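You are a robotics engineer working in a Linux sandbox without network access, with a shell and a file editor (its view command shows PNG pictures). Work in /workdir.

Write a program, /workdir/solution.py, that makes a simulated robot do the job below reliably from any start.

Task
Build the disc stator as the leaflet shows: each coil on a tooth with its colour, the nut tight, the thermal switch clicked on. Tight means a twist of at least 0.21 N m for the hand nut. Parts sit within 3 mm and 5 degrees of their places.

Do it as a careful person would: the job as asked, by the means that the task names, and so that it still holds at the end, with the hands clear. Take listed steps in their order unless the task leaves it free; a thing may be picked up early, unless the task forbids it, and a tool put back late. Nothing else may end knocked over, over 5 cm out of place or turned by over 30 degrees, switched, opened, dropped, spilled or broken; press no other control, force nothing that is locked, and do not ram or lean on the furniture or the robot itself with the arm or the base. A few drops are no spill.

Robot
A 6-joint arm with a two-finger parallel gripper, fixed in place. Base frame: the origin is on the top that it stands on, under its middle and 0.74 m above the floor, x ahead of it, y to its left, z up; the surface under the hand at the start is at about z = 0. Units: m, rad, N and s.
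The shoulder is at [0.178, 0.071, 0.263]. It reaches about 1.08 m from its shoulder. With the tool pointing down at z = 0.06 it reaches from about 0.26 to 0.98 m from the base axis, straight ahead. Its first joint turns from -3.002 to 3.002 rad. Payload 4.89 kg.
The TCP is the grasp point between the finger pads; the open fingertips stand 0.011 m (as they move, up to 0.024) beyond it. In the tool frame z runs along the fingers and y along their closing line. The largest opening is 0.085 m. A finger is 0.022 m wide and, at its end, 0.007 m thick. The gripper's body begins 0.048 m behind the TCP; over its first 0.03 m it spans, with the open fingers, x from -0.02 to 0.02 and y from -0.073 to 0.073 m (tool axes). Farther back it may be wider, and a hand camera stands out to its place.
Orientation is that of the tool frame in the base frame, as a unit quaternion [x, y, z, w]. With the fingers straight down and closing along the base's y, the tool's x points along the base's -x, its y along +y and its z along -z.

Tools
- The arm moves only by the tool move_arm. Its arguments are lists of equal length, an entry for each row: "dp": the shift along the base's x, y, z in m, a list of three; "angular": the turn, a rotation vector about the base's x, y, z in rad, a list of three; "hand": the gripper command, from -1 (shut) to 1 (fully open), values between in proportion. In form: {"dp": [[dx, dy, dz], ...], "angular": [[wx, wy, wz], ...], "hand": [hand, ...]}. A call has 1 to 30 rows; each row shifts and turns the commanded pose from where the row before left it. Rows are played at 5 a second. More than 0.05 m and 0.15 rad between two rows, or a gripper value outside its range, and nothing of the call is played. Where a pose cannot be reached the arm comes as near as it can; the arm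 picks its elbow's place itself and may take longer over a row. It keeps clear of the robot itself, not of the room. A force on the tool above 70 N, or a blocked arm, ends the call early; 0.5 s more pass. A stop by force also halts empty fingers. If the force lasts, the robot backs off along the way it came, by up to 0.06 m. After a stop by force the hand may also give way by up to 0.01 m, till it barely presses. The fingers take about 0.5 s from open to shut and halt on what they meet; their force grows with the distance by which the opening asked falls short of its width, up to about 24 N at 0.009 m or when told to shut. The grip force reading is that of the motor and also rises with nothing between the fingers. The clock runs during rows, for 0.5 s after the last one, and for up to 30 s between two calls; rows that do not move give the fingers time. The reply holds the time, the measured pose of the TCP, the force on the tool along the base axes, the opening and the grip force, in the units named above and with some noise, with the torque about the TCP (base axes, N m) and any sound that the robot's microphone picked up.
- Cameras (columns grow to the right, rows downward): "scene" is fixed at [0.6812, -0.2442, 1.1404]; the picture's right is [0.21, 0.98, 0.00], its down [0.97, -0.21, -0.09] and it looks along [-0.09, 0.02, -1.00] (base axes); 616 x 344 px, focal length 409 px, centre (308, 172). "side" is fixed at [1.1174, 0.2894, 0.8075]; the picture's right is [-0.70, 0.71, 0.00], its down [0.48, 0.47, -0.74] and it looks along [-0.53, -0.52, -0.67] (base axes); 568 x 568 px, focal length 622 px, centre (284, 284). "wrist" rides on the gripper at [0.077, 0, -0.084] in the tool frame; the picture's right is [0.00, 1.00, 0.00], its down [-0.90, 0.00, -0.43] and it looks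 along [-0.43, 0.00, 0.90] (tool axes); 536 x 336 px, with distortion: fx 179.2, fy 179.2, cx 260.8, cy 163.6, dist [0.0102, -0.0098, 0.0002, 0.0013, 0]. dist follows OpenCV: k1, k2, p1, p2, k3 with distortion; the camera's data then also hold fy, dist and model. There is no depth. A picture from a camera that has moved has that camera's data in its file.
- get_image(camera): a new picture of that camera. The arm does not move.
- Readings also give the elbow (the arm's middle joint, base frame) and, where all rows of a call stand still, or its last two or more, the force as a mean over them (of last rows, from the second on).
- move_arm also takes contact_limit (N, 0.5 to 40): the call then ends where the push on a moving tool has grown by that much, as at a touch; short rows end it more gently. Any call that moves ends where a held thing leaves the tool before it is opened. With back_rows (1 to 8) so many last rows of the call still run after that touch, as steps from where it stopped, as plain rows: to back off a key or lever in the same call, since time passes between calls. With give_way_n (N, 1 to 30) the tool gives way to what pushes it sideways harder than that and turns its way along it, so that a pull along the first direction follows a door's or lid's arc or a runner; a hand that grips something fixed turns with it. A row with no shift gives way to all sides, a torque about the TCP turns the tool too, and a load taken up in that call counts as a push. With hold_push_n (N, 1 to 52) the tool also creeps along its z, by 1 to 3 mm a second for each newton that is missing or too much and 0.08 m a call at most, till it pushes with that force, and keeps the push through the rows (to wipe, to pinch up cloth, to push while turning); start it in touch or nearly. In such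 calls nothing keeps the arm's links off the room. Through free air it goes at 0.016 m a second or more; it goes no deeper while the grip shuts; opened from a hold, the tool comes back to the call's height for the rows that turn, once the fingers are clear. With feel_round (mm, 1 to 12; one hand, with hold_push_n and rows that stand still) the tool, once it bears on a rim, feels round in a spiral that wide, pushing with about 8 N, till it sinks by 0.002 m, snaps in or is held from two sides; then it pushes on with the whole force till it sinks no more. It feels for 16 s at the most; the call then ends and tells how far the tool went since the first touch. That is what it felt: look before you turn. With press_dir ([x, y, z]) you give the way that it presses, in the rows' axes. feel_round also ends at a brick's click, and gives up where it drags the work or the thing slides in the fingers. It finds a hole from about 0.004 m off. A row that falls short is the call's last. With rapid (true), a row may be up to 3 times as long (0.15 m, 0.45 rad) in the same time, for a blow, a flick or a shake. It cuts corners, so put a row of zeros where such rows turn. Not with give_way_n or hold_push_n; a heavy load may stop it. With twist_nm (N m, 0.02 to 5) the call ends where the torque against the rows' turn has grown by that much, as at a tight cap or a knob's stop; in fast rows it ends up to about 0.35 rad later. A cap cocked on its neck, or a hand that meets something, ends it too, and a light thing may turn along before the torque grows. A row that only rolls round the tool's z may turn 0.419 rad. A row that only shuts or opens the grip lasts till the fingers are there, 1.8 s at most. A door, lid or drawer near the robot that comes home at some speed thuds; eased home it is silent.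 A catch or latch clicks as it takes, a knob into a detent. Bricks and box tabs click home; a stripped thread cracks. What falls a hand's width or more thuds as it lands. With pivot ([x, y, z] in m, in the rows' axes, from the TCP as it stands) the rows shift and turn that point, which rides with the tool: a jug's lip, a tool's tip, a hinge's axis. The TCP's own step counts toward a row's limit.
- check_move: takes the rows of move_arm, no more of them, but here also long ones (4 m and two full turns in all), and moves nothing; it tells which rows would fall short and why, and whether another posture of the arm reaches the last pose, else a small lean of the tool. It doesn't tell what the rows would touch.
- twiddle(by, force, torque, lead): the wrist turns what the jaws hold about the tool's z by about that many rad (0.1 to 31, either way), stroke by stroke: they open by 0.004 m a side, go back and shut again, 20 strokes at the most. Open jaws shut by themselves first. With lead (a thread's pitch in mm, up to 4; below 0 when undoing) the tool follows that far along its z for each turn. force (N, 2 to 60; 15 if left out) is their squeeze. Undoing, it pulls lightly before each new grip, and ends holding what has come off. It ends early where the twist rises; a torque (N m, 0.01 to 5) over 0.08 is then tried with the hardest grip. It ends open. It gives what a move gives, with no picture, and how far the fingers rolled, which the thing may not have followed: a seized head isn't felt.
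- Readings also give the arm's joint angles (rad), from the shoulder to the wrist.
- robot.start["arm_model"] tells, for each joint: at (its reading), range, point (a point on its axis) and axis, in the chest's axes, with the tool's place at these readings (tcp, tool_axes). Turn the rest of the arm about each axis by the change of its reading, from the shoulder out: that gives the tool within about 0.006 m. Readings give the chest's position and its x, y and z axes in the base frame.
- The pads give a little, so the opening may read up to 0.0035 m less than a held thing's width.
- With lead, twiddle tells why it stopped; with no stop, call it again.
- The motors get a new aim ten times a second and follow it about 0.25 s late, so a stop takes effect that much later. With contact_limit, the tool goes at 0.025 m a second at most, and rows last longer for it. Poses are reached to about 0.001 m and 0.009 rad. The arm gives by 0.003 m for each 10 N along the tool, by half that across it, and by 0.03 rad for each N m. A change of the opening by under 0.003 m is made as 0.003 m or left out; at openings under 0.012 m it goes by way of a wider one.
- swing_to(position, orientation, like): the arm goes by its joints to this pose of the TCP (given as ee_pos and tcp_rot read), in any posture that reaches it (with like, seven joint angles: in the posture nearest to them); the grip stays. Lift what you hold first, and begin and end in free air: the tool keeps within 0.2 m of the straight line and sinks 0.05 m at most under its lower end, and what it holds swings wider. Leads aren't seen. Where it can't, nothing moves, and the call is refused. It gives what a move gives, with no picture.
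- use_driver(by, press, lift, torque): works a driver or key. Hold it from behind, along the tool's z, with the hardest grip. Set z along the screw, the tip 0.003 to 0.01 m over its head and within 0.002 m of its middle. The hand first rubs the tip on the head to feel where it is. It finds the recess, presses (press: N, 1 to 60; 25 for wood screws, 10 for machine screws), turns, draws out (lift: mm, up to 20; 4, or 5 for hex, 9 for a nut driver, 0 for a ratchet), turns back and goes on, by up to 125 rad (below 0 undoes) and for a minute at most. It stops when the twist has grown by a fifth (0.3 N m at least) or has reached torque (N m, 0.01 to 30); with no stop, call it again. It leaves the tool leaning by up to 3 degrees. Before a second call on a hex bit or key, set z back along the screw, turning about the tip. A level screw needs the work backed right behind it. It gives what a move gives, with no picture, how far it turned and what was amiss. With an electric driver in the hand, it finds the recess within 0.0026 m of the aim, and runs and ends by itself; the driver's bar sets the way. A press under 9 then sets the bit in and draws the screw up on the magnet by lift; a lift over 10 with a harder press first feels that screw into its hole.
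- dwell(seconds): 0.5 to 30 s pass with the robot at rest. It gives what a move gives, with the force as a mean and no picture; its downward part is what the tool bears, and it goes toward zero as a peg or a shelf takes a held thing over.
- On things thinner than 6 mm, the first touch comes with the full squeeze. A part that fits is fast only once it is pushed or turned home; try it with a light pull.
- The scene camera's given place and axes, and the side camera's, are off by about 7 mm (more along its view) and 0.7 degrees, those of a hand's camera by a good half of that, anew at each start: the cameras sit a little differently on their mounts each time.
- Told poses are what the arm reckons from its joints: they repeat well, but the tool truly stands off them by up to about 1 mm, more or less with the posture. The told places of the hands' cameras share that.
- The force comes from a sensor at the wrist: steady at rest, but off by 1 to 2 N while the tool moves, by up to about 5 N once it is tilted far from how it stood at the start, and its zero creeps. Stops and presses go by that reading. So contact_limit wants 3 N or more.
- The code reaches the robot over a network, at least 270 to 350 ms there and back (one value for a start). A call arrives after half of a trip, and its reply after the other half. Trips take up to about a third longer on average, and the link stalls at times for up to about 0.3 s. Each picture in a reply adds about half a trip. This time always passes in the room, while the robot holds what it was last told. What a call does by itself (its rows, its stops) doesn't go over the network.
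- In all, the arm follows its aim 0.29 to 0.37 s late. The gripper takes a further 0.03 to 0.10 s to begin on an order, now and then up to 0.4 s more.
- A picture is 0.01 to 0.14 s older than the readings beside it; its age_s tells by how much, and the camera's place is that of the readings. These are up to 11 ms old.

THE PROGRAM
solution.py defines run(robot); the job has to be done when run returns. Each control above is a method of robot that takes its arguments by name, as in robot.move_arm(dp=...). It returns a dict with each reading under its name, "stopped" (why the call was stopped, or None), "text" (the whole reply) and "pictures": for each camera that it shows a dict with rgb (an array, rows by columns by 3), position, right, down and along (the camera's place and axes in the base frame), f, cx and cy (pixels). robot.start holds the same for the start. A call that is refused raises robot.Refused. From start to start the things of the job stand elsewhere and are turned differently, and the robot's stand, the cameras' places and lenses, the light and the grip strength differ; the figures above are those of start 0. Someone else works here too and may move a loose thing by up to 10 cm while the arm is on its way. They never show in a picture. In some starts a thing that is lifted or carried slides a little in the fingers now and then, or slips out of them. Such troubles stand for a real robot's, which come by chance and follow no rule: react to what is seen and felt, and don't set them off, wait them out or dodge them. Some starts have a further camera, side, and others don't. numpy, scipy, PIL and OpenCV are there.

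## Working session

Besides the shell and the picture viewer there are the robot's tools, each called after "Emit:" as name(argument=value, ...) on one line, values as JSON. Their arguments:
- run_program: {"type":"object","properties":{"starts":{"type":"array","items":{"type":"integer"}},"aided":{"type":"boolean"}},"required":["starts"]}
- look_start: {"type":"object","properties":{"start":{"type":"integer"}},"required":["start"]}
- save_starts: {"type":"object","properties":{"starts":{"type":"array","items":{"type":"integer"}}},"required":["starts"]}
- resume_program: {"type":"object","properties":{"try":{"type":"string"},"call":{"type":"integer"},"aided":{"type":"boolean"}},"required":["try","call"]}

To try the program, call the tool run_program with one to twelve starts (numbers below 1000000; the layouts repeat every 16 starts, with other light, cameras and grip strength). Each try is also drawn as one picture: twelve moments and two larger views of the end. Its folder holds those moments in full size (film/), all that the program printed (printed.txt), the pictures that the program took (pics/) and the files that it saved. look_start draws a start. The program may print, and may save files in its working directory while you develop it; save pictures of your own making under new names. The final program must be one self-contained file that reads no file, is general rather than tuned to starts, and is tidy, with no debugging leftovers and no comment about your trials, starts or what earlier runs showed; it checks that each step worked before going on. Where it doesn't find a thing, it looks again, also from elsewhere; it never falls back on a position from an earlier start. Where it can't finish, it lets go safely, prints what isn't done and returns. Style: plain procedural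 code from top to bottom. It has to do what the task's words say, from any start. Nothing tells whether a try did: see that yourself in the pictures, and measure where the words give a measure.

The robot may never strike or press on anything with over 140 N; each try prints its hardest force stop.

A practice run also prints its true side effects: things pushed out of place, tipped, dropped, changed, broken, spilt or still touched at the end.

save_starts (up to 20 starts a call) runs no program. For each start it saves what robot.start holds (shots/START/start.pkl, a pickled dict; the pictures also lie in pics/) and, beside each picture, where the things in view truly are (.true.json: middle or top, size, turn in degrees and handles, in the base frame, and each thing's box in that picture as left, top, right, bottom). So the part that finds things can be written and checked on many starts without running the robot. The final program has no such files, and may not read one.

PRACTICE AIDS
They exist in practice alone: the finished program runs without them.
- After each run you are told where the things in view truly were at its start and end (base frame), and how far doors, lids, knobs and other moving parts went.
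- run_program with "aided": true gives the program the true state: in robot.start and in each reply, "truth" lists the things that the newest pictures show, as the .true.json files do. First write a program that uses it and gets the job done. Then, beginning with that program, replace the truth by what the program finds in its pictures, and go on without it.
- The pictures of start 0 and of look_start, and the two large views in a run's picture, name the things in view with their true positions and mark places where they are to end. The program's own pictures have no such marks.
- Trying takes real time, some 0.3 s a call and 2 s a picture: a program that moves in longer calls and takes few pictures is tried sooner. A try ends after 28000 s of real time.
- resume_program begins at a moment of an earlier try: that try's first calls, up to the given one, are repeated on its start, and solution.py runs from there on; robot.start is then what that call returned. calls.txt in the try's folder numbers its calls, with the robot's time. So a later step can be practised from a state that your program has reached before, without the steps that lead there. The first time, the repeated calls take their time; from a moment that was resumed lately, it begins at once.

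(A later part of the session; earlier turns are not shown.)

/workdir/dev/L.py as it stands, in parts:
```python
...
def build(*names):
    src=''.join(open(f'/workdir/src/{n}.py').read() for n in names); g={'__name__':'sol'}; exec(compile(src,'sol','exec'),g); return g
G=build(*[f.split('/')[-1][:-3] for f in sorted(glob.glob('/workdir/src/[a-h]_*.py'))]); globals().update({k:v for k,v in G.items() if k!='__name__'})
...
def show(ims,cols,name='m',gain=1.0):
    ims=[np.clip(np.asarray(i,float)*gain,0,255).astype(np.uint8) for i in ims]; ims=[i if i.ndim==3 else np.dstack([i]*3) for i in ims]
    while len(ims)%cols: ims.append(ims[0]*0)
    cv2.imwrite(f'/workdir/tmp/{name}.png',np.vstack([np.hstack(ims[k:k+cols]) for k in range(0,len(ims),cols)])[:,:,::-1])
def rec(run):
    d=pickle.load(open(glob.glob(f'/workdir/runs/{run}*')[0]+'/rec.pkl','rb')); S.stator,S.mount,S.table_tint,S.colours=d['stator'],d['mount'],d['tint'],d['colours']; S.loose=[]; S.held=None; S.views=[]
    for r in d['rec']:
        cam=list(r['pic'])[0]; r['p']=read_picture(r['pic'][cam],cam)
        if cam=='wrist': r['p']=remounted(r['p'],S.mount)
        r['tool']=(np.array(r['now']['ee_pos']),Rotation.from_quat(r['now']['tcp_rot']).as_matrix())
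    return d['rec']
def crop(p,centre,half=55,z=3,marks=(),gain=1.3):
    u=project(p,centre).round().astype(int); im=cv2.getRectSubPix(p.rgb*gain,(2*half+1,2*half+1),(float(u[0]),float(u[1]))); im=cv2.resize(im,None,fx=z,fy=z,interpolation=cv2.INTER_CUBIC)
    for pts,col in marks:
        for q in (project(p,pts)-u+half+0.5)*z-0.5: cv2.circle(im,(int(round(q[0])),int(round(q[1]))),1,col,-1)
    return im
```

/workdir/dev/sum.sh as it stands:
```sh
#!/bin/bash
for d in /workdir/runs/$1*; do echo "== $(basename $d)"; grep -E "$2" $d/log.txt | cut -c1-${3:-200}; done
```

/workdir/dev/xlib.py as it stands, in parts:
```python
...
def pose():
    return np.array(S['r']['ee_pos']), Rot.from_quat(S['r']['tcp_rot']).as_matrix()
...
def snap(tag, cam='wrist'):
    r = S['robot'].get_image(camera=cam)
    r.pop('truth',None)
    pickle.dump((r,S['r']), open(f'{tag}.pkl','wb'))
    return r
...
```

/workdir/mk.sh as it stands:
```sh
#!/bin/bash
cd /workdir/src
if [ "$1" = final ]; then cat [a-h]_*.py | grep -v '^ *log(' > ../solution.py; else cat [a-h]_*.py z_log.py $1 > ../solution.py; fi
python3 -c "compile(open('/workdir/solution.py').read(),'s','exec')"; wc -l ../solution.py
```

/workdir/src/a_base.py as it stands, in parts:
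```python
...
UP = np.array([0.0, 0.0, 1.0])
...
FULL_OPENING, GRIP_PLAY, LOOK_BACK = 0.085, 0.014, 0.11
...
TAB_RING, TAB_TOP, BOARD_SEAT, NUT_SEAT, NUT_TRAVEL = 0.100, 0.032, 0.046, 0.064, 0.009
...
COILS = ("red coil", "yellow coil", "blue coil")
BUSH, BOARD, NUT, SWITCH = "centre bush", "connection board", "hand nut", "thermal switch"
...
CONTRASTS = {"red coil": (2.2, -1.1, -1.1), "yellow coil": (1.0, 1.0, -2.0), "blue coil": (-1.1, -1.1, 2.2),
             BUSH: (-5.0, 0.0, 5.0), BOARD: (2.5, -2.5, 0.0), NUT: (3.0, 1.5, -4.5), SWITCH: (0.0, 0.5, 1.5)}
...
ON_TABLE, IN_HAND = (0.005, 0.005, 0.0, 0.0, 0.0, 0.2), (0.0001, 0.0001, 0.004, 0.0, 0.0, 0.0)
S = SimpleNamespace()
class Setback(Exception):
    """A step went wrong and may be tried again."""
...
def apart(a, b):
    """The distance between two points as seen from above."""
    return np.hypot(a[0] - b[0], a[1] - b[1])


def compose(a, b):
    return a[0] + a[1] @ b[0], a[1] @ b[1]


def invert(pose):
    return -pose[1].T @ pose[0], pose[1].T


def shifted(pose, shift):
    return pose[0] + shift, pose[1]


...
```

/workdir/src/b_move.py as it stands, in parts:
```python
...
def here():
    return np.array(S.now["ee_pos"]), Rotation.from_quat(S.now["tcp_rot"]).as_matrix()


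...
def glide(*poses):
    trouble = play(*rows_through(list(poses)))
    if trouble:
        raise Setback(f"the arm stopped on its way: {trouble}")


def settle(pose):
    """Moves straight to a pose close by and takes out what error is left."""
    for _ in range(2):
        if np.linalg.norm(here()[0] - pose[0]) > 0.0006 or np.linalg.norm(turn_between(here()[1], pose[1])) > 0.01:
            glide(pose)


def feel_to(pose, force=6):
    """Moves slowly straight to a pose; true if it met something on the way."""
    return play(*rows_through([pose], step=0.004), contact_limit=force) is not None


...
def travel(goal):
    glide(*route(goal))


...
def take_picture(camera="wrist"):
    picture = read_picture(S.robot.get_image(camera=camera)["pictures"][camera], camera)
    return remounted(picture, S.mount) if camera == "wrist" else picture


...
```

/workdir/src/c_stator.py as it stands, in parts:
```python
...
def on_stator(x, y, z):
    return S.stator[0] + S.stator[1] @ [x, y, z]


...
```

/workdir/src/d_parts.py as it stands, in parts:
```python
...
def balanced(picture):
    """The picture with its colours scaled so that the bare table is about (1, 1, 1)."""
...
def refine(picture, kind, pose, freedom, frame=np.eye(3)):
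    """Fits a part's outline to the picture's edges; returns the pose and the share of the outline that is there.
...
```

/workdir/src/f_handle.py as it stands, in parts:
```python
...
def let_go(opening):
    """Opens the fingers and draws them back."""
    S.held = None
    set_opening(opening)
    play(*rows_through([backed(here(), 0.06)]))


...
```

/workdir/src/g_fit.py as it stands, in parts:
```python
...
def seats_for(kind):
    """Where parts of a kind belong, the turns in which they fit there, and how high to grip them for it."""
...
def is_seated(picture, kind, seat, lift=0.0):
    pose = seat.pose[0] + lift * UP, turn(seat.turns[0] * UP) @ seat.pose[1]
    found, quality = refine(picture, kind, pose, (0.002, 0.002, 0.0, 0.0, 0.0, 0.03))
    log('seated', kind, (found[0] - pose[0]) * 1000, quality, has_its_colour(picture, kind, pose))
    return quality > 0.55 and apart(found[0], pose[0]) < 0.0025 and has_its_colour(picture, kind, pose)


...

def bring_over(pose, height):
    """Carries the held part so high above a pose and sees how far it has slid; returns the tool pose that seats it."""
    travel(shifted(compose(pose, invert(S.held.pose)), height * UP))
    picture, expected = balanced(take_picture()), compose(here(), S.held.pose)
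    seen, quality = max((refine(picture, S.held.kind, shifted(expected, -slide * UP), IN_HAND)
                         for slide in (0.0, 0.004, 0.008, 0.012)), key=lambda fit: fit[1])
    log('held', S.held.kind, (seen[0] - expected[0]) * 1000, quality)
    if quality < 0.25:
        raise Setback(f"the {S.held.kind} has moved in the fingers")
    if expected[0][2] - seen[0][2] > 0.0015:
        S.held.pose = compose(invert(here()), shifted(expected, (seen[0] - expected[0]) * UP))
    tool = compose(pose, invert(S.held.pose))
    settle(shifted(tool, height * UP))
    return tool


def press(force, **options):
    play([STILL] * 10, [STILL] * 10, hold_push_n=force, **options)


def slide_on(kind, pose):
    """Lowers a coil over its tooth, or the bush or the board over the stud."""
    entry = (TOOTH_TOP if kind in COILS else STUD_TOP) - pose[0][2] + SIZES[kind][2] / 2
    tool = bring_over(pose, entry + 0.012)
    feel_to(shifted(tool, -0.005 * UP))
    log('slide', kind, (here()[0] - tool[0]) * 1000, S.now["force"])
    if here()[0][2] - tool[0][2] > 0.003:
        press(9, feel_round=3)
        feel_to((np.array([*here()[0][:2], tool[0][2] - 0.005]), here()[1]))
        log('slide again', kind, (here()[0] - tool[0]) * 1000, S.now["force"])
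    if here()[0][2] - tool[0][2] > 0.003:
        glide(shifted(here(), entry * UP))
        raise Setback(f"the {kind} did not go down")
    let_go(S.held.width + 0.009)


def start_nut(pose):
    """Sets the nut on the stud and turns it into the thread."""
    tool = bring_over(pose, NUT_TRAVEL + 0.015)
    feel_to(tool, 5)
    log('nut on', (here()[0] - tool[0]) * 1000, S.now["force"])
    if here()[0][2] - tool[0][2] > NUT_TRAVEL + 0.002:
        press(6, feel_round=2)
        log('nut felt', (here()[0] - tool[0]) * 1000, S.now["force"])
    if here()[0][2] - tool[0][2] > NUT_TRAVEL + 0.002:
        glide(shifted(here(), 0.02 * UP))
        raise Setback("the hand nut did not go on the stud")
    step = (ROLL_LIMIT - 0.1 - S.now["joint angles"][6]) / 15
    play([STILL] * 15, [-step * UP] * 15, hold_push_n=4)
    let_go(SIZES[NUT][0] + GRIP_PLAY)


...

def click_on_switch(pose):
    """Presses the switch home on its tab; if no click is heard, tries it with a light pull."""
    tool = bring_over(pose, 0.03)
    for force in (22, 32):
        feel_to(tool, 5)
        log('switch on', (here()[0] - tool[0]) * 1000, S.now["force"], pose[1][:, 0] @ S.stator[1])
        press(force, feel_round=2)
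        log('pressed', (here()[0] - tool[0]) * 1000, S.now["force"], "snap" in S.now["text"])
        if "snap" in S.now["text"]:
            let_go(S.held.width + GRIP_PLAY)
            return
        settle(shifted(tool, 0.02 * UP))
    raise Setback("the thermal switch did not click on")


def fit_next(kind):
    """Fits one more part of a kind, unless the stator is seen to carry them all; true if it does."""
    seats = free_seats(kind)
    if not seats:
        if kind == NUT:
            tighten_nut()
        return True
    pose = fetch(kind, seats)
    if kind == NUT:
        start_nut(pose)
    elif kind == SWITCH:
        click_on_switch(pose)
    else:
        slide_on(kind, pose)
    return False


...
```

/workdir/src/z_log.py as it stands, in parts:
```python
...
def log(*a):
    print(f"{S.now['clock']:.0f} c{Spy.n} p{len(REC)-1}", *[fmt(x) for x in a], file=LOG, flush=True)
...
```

```bash
cd /workdir; dev/sum.sh 032 'seated (centre|hand|conn|therm)' 110 | sed -e 's/seated //' | awk '{$2="";print}' | head -90; dev/sum.sh 032 'twiddle' 130 | grep -v None
```

```text
== 
467  p50 centre bush [-1.55 -0.74 0.00] 0.0625 True
494  p53 centre bush [-0.6204 0.2373 0.] 0.6875 True
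496  p54 connection board [2.17 -5.85 0.00] 0.08036 False
526  p57 connection board [0.526 -0.2708 0.] 0.8036 True
529  p58 hand nut [-1.44 1.08 0.00] 0.25 False
529  p58 hand nut [-0.4413 0.3209 0.] 0.2708 False
529  p58 hand nut [0.1277 -0.7829 0.] 0.2292 False
581  p62 hand nut [0.2959 0.347 0.] 0.9375 True
750  p63 hand nut [-0.0413 0.2603 0.] 0.875 True
753  p64 thermal switch [-2.76 -0.37 0.00] 0.2 True
849  p72 thermal switch [0.3187 -0.2971 0.] 1 True
== 
383  p46 centre bush [2.83 5.07 0.00] 0.1458 True
412  p49 centre bush [-0.0151 0.1926 0.] 0.7292 True
414  p50 connection board [4.97 1.88 0.00] 0.08929 False
439  p53 connection board [0.3679 -0.446 0.] 0.8839 True
441  p54 hand nut [-1.29 1.92 0.00] 0.25 False
441  p54 hand nut [-1.0907 0.6379 0.] 0.2292 False
441  p54 hand nut [-0.2068 -0.4055 0.] 0.2292 False
494  p58 hand nut [0.2807 -0.0607 0.] 0.875 True
665  p59 hand nut [-0.4234 0.2779 0.] 0.7917 True
668  p60 thermal switch [3.11 1.04 0.00] 0.2 True
788  p68 thermal switch [-0.1439 0.1109 0.] 1 True
== 
506  p53 centre bush [4.48 -2.01 0.00] 0.0625 True
535  p56 centre bush [-0.2966 0.825 0.] 0.5417 True
== 
510  p57 centre bush [-1.41 -0.32 0.00] 0.1042 True
563  p61 centre bush [-0.2981 0.2822 0.] 0.7083 True
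566  p62 connection board [2.15 -5.38 0.00] 0.1339 False
597  p65 connection board [-0.1181 -0.3306 0.] 0.8482 True
600  p66 hand nut [-1.29 2.11 0.00] 0.25 False
600  p66 hand nut [-0.6726 0.9877 0.] 0.2292 False
600  p66 hand nut [-0.0882 -0.205 0.] 0.2083 False
633  p69 hand nut [0.0577 0.0744 0.] 0.8542 True
806  p70 hand nut [-0.4686 -0.1157 0.] 0.8333 True
809  p71 thermal switch [2.97 0.94 0.00] 0.25 True
904  p79 thermal switch [0.0315 -0.0483 0.] 1 True
== 
540  p55 centre bush [-2.22 6.47 0.00] 0.1042 True
579  p58 centre bush [0.297 0.4705 0.] 0.75 True
581  p59 connection board [-2.50 -5.16 0.00] 0.08929 False
611  p62 connection board [-0.3356 -0.4335 0.] 0.8839 True
613  p63 hand nut [0.70 2.29 0.00] 0.2708 False
613  p63 hand nut [-0.176 1.1923 0.] 0.2708 False
613  p63 hand nut [-0.3369 -0.1462 0.] 0.2083 False
644  p66 hand nut [0.6018 -0.2854 0.] 0.9167 True
819  p67 hand nut [0.0793 0.6004 0.] 0.7292 True
822  p68 thermal switch [0.4619 0.5461 0.] 0.15 True
970  p81 thermal switch [-0.1202 0.0308 0.] 1 True
== 
609  p69 centre bush [2.19 -3.36 0.00] 0.1042 True
637  p72 centre bush [0.3205 0.0381 0.] 0.7083 True
640  p73 connection board [-4.80 0.79 0.00] 0.08929 False
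691  p77 connection board [0.0043 -0.4965 0.] 0.8929 True
694  p78 hand nut [0.72 2.08 0.00] 0.2292 False
694  p78 hand nut [0.3154 0.8894 0.] 0.2083 False
694  p78 hand nut [-0.1146 -0.3629 0.] 0.2083 False
746  p82 hand nut [0.2995 -0.1268 0.] 0.9167 True
919  p83 hand nut [0.1214 0.0117 0.] 0.8542 True
922  p84 thermal switch [2.73 -1.81 0.00] 0.25 True
965  p89 thermal switch [0.86 -1.70 0.00] 0.225 True
1102  p102 thermal switch [0.1598 -0.3648 0.] 1 True
== 032_start48
745 c358 p62 twiddle 0.3 the twist at the wrist rose to the torque asked for 8.151 [0.68 0.66 -2.77]
== 032_start49
660 c322 p58 twiddle 0.3 the twist at the wrist rose to the torque asked for 9.041 [0.10 -0.25 -1.27]
== 032_start50
== 032_start51
801 c373 p69 twiddle 0.3 the twist at the wrist rose to the torque asked for 9.285 [-0.69 0.51 -2.47]
== 032_start52
814 c376 p66 twiddle 0.3 the twist at the wrist rose to the torque asked for 9.285 [-0.0371 -0.4837 -1.1686]
== 032_start55
914 c461 p82 twiddle 0.3 the twist at the wrist rose to the torque asked for 8.936 [-0.52 -0.25 -2.17]
```

```bash
cd /workdir; for r in 48 50 55; do echo == $r; grep -v -E 'seated|parts' runs/032_start$r/log.txt | grep -B4 -E 'SETBACK the (fingers|yellow coil did)' | cut -c1-200; done; dev/sum.sh 032 'route|short|!!' 170 | head -40
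```

```text
== 48
135 c76 p20 held red coil [0.2534 0.0189 -0.0154] 0.6
141 c79 p20 slide red coil [0.2381 -0.4619 0.1012] (0.8 -0.9 1.1)
152 c89 p22 follow red coil [0.8493 -0.2264 0.012] [0.0007 -0.0005 0.] 0.001581 1
161 c94 p22 grip red coil 0 [0. -0.0004 -0.0001]
164 c96 p22 SETBACK the fingers did not close on the red coil
== 50
83 c49 p16 follow red coil [0.585 -0.1101 0.012] [-0.0002 0.0004 0.] -0.01373 0.9375
90 c52 p16 grip red coil 0 [0.0002 -0.0002 0.0002]
92 c54 p16 SETBACK the fingers did not close on the red coil
== 55
286 c175 p34 grip yellow coil 0.0441 [0. 0.0006 -0.0007]
291 c178 p35 held yellow coil [-0.0351 -0.2653 -0.7708] 0.9
294 c179 p35 slide yellow coil [-0.17 -0.69 25.70] (-0.5 0 -0.9)
302 c181 p35 slide again yellow coil [-0.77 0.71 5.90] (0 -0.4 0.7)
304 c182 p35 SETBACK the yellow coil did not go down
== 032_start48
834 c410 p71 !! stopped in row 10: it sank and bears again, or is held from two sides; the commanded pose is now the measured one (heard: snap) [0.4694 -0.1351 0.0535]
== 032_start49
769 c376 p67 !! stopped in row 10: it sank and bears again, or is held from two sides; the commanded pose is now the measured one (heard: snap) [0.5206 -0.1354 0.055]
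== 032_start50
== 032_start51
218 c128 p27 !! stopped in row 2: the held thing left the tool; the commanded pose is now the measured one () [0.3269 -0.2519 0.0887]
895 c426 p78 !! stopped in row 10: it sank and bears again, or is held from two sides; the commanded pose is now the measured one (heard: snap) [0.5199 -0.186 0.0546]
== 032_start52
955 c454 p80 !! stopped in row 10: it sank and bears again, or is held from two sides; the commanded pose is now the measured one (heard: snap) [0.3788 -0.5695 0.0543]
== 032_start55
146 c87 p20 !! stopped in row 2: the held thing left the tool; the commanded pose is now the measured one () [0.5683 -0.6764 0.0942]
358 c218 p40 !! stopped in row 21: the held thing left the tool; the commanded pose is now the measured one () [0.4985 -0.5152 0.0539]
489 c278 p54 !! stopped in row 2: the held thing left the tool; the commanded pose is now the measured one () [0.0922 -0.6148 0.0834]
512 c293 p57 !! stopped in row 2: the held thing left the tool; the commanded pose is now the measured one () [0.0887 -0.6165 0.0949]
958 c492 p88 !! stopped in row 8: the held thing left the tool; the commanded pose is now the measured one () [0.3546 -0.5866 0.0769]
1090 c569 p101 !! stopped in row 10: it sank and bears again, or is held from two sides; the commanded pose is now the measured one (heard: snap) [0.2371 -0.4272 0.0556]
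```

```bash
cd /workdir/dev; cat > t8.py <<'E'
from L import *
for n,ps,c in (('032_start48',(22,23,24,25),(0.849,-0.226)),('032_start50',(16,17,18,19),(0.585,-0.11))):
    R=rec(n)
    for i in ps: print(n,i,R[i]['by'][:2],[(t['centre'],t['yaw']) for t in R[i]['truth'] if t['name']=='red coil' and apart(t['centre'],c)<0.13])
R=rec('032_start55')
for i in range(33,42): print(i,R[i]['by'][:2],[(t['centre'],t['yaw'],t['tilt']) for t in R[i]['truth'] if t['name']=='yellow coil' and (apart(t['centre'],S.stator[0])<0.13)])
ims=[crop(R[i]['p'],on_stator(0,0,0.05),half=80,z=3) for i in (33,35,36)]
R=rec('032_start50'); ims+=[crop(R[i]['p'],on_stator(0,0,0.05),half=40,z=6)[:483,:483] for i in (53,56)]
R=rec('032_start48'); ims+=[crop(R[i]['p'],on_stator(0,0,0.05),half=40,z=6)[:483,:483] for i in (53,)]
show(ims,3)
E
python3 t8.py; grep -A6 'yellow coil did not' ../runs/032_start55/log.txt | cut -c1-160
```

```text
032_start48 22 ['pick', 'fetch'] [([0.849, -0.226, 0.012], -36.0)]
032_start48 23 ['look_at', 'free_seats'] [([0.805, -0.141, 0.012], -53.0)]
032_start48 24 ['look_at', 'look_for'] [([0.805, -0.141, 0.012], -53.0)]
032_start48 25 ['pick', 'fetch'] [([0.805, -0.141, 0.012], -53.0)]
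032_start50 16 ['pick', 'fetch'] [([0.584, -0.11, 0.012], 30.0)]
032_start50 17 ['look_at', 'free_seats'] [([0.667, -0.121, 0.012], 13.0)]
032_start50 18 ['look_at', 'look_for'] [([0.667, -0.121, 0.012], 13.0)]
032_start50 19 ['pick', 'fetch'] [([0.667, -0.121, 0.012], 13.0)]
33 ['look_at', 'free_seats'] [([0.222, -0.473, 0.034], 25.0, 0)]
34 ['pick', 'fetch'] [([0.222, -0.473, 0.034], 25.0, 0)]
35 ['bring_over', 'slide_on'] [([0.116, -0.464, 0.072], 145.0, 0), ([0.222, -0.473, 0.034], 25.0, 0)]
36 ['look_at', 'free_seats'] [([0.222, -0.473, 0.034], 25.0, 0)]
37 ['pick', 'fetch'] [([0.222, -0.473, 0.034], 25.0, 0)]
38 ['bring_over', 'slide_on'] [([0.116, -0.464, 0.073], 145.0, 0), ([0.222, -0.473, 0.034], 25.0, 0)]
39 ['look_at', 'free_seats'] [([0.116, -0.464, 0.034], 145.0, 0), ([0.222, -0.473, 0.034], 25.0, 0)]
40 ['pick', 'shift_aside'] [([0.116, -0.464, 0.034], 145.0, 0), ([0.222, -0.473, 0.034], 25.0, 0)]
41 ['look_at', 'free_seats'] [([0.116, -0.464, 0.034], 145.0, 0), ([0.222, -0.473, 0.034], 25.0, 0)]
304 c182 p35 SETBACK the yellow coil did not go down
310 c185 p35 down yellow coil [0.3782 -0.2437 0.012] 0.01556 [-0.0002 -0.0009 0.0062]
317 c190 p36 seated yellow coil [-0.6076 -0.5027 0.] 0.0375 False
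317 c190 p36 seated yellow coil [0. 0. 0.] 0 False
317 c190 p36 seated yellow coil [0.3122 -0.2626 0.] 0.975 True
323 c195 p37 follow yellow coil [0.3782 -0.2442 0.012] [0. -0.0004 0.] -0.005444 0.9625
329 c198 p37 grip yellow coil 0.0441 [-0.0001 -0.0006 -0.0002]
```

View /workdir/tmp/m.png

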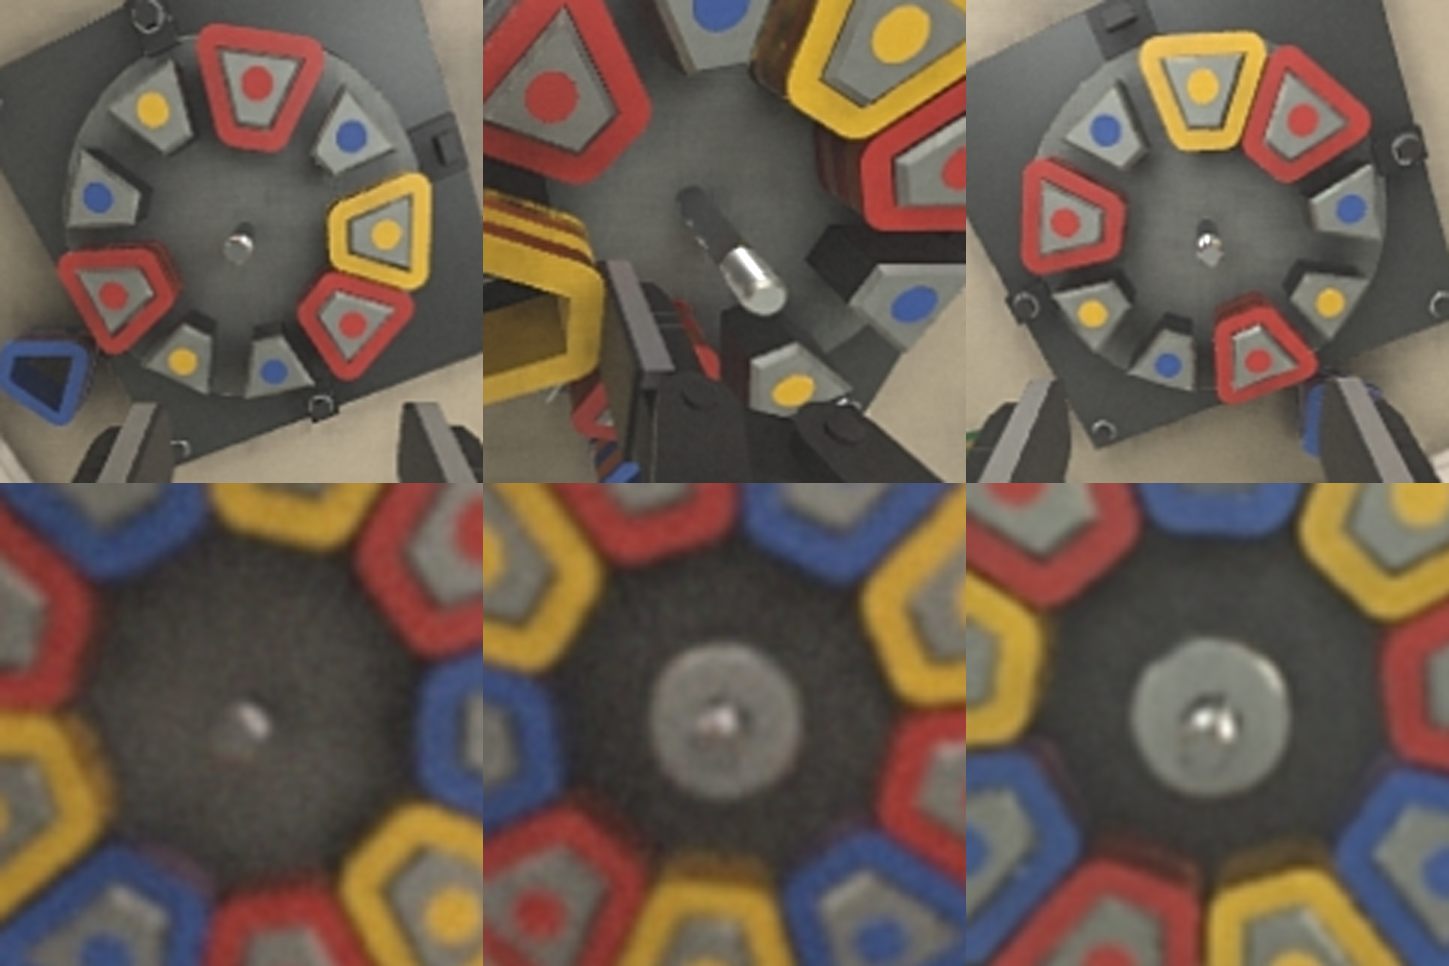

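```bash
cd /workdir; cat > dev/ed.py <<'E'
def sub(f, a, b):
    f='/workdir/src/'+f+'.py'; s=open(f).read(); assert s.count(a)==1,(f,a,s.count(a)); open(f,'w').write(s.replace(a,b))
def cut(f, a, b, new):
    f='/workdir/src/'+f+'.py'; s=open(f).read(); i=s.index(a); j=s.index(b,i) if b else len(s); open(f,'w').write(s[:i]+new+s[j:])
E
cd dev; cat > t9.py <<'E'
from L import *
import collections
out=collections.defaultdict(list)
for d in sorted(glob.glob('../runs/032_*')+glob.glob('../runs/020_start[34][3578]')):
    R=rec(d.split('/')[-1])
    for r in R:
        if r['by'][1] not in('free_seats',): continue
        p=balanced(r['p'])
        T={t['name']:t for t in r['truth']}
        if any(t['name']==BOARD and t['centre'][2]>0.04 for t in r['truth']): continue
        if sum(t['name'] in COILS and t['centre'][2]>0.03 for t in r['truth'])<9: continue
        there=BUSH in T and T[BUSH]['centre'][2]>0.03
        seat=seats_for(BUSH)[0]
        for name,c in (('old',(-5,0,5)),('bright',(1,1,1)),('b2',(0,0,2.5))):
            CONTRASTS[BUSH]=c
            out[name,there].append(round(refine(p,BUSH,seat.pose,(0.002,0.002,0,0,0,0))[1],2))
for k,v in out.items(): print(k,v)
E
python3 t9.py
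```

```text
('old', False) [np.float64(0.17), np.float64(0.15), np.float64(0.1), np.float64(0.1), np.float64(0.08), np.float64(0.1), np.float64(0.17), np.float64(0.15), np.float64(0.12), np.float64(0.06), np.float64(0.1), np.float64(0.15), np.float64(0.08), np.float64(0.06), np.float64(0.1), np.float64(0.1), np.float64(0.1), np.float64(0.1), np.float64(0.12), np.float64(0.1)]
('bright', False) [np.float64(0.15), np.float64(0.19), np.float64(0.12), np.float64(0.12), np.float64(0.12), np.float64(0.08), np.float64(0.19), np.float64(0.12), np.float64(0.06), np.float64(0.1), np.float64(0.17), np.float64(0.17), np.float64(0.06), np.float64(0.06), np.float64(0.12), np.float64(0.04), np.float64(0.15), np.float64(0.1), np.float64(0.06), np.float64(0.1)]
('b2', False) [np.float64(0.15), np.float64(0.19), np.float64(0.08), np.float64(0.12), np.float64(0.12), np.float64(0.08), np.float64(0.17), np.float64(0.12), np.float64(0.06), np.float64(0.1), np.float64(0.19), np.float64(0.17), np.float64(0.06), np.float64(0.06), np.float64(0.12), np.float64(0.06), np.float64(0.12), np.float64(0.1), np.float64(0.06), np.float64(0.1)]
('old', True) [np.float64(0.6), np.float64(0.67), np.float64(0.71), np.float64(0.77), np.float64(0.6), np.float64(0.58), np.float64(0.65), np.float64(0.71), np.float64(0.71), np.float64(0.67), np.float64(0.69), np.float64(0.71), np.float64(0.73), np.float64(0.77), np.float64(0.54), np.float64(0.71), np.float64(0.67), np.float64(0.75), np.float64(0.73), np.float64(0.71), np.float64(0.77)]
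('bright', True) [np.float64(0.6), np.float64(0.77), np.float64(0.75), np.float64(0.73), np.float64(0.75), np.float64(0.75), np.float64(0.73), np.float64(0.75), np.float64(0.77), np.float64(0.67), np.float64(0.65), np.float64(0.65), np.float64(0.73), np.float64(0.77), np.float64(0.58), np.float64(0.81), np.float64(0.81), np.float64(0.75), np.float64(0.75), np.float64(0.71), np.float64(0.77)]
('b2', True) [np.float64(0.58), np.float64(0.77), np.float64(0.75), np.float64(0.75), np.float64(0.75), np.float64(0.71), np.float64(0.75), np.float64(0.75), np.float64(0.75), np.float64(0.67), np.float64(0.6), np.float64(0.69), np.float64(0.73), np.float64(0.77), np.float64(0.58), np.float64(0.81), np.float64(0.81), np.float64(0.77), np.float64(0.75), np.float64(0.71), np.float64(0.77)]
```

```bash
cd /workdir/dev; python3 - <<'E'
from ed import *
sub('g_fit','quality > 0.55 and','quality > 0.4 and')
cut('g_fit','def bring_over','def press','''def measure_slide():
    """Sees how far the held part has slid down between the fingers."""
    picture, expected = balanced(take_picture()), compose(here(), S.held.pose)
    seen, quality = max((refine(picture, S.held.kind, shifted(expected, -slide * UP), IN_HAND)
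                         for slide in (0.0, 0.004, 0.008, 0.012)), key=lambda fit: fit[1])
    log('held', S.held.kind, (seen[0] - expected[0]) * 1000, quality)
    if quality > 0.25 and expected[0][2] - seen[0][2] > 0.0015:
        S.held.pose = compose(invert(here()), shifted(expected, (seen[0] - expected[0]) * UP))
    return quality > 0.25


def tool_for(pose):
    """The tool pose that puts the held part at a pose."""
    return compose(pose, invert(S.held.pose))


def height_over(pose):
    return here()[0][2] - tool_for(pose)[0][2]


def bring_over(pose, height):
    """Carries the held part so high above a pose."""
    travel(shifted(tool_for(pose), height * UP))
    if not measure_slide():
        raise Setback(f"the {S.held.kind} has moved in the fingers")
    settle(shifted(tool_for(pose), height * UP))


def lower_to(pose, force=6):
    """Lowers the held part straight down until it bears, or to just below a pose."""
    feel_to(shifted(here(), -(height_over(pose) + 0.005) * UP), force)
    log('lower', S.held.kind, (here()[0] - tool_for(pose)[0]) * 1000, S.now["force"])


''')
cut('g_fit','    tool = bring_over(pose, entry','def start_nut','''    bring_over(pose, entry + 0.012)
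    lower_to(pose)
    if height_over(pose) > 0.003:
        measure_slide()
    if height_over(pose) > 0.003:
        press(9, feel_round=3)
        lower_to(pose)
        measure_slide()
    if height_over(pose) > 0.003:
        glide(shifted(here(), (entry + 0.012 - height_over(pose)) * UP))
        raise Setback(f"the {kind} did not go down")
    let_go(S.held.width + 0.009)


''')
cut('g_fit','    tool = bring_over(pose, NUT_TRAVEL','    step = (ROLL','''    bring_over(pose, NUT_TRAVEL + 0.015)
    lower_to(pose, 5)
    if height_over(pose) > NUT_TRAVEL + 0.002:
        press(6, feel_round=2)
        measure_slide()
    if height_over(pose) > NUT_TRAVEL + 0.002:
        glide(shifted(here(), 0.02 * UP))
        raise Setback("the hand nut did not go on the stud")
''')
cut('g_fit','def click_on_switch','def fit_next','''def click_on_switch(pose):
    """Presses the switch home on its tab until it is heard to snap."""
    for force in (22, 32):
        bring_over(pose, 0.025)
        lower_to(pose, 5)
        press(force, feel_round=2)
        log('pressed', (here()[0] - tool_for(pose)[0]) * 1000, S.now["force"], "snap" in S.now["text"])
        if "snap" in S.now["text"]:
            let_go(S.held.width + GRIP_PLAY)
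            return
        glide(shifted(here(), 0.025 * UP))
    raise Setback("the thermal switch did not click on")


''')
sub('f_handle','tool = compose(pose, invert(S.held.pose))','tool = tool_for(pose)')
E
cd ..; ./mk.sh
```

```text
1220 ../solution.py
```

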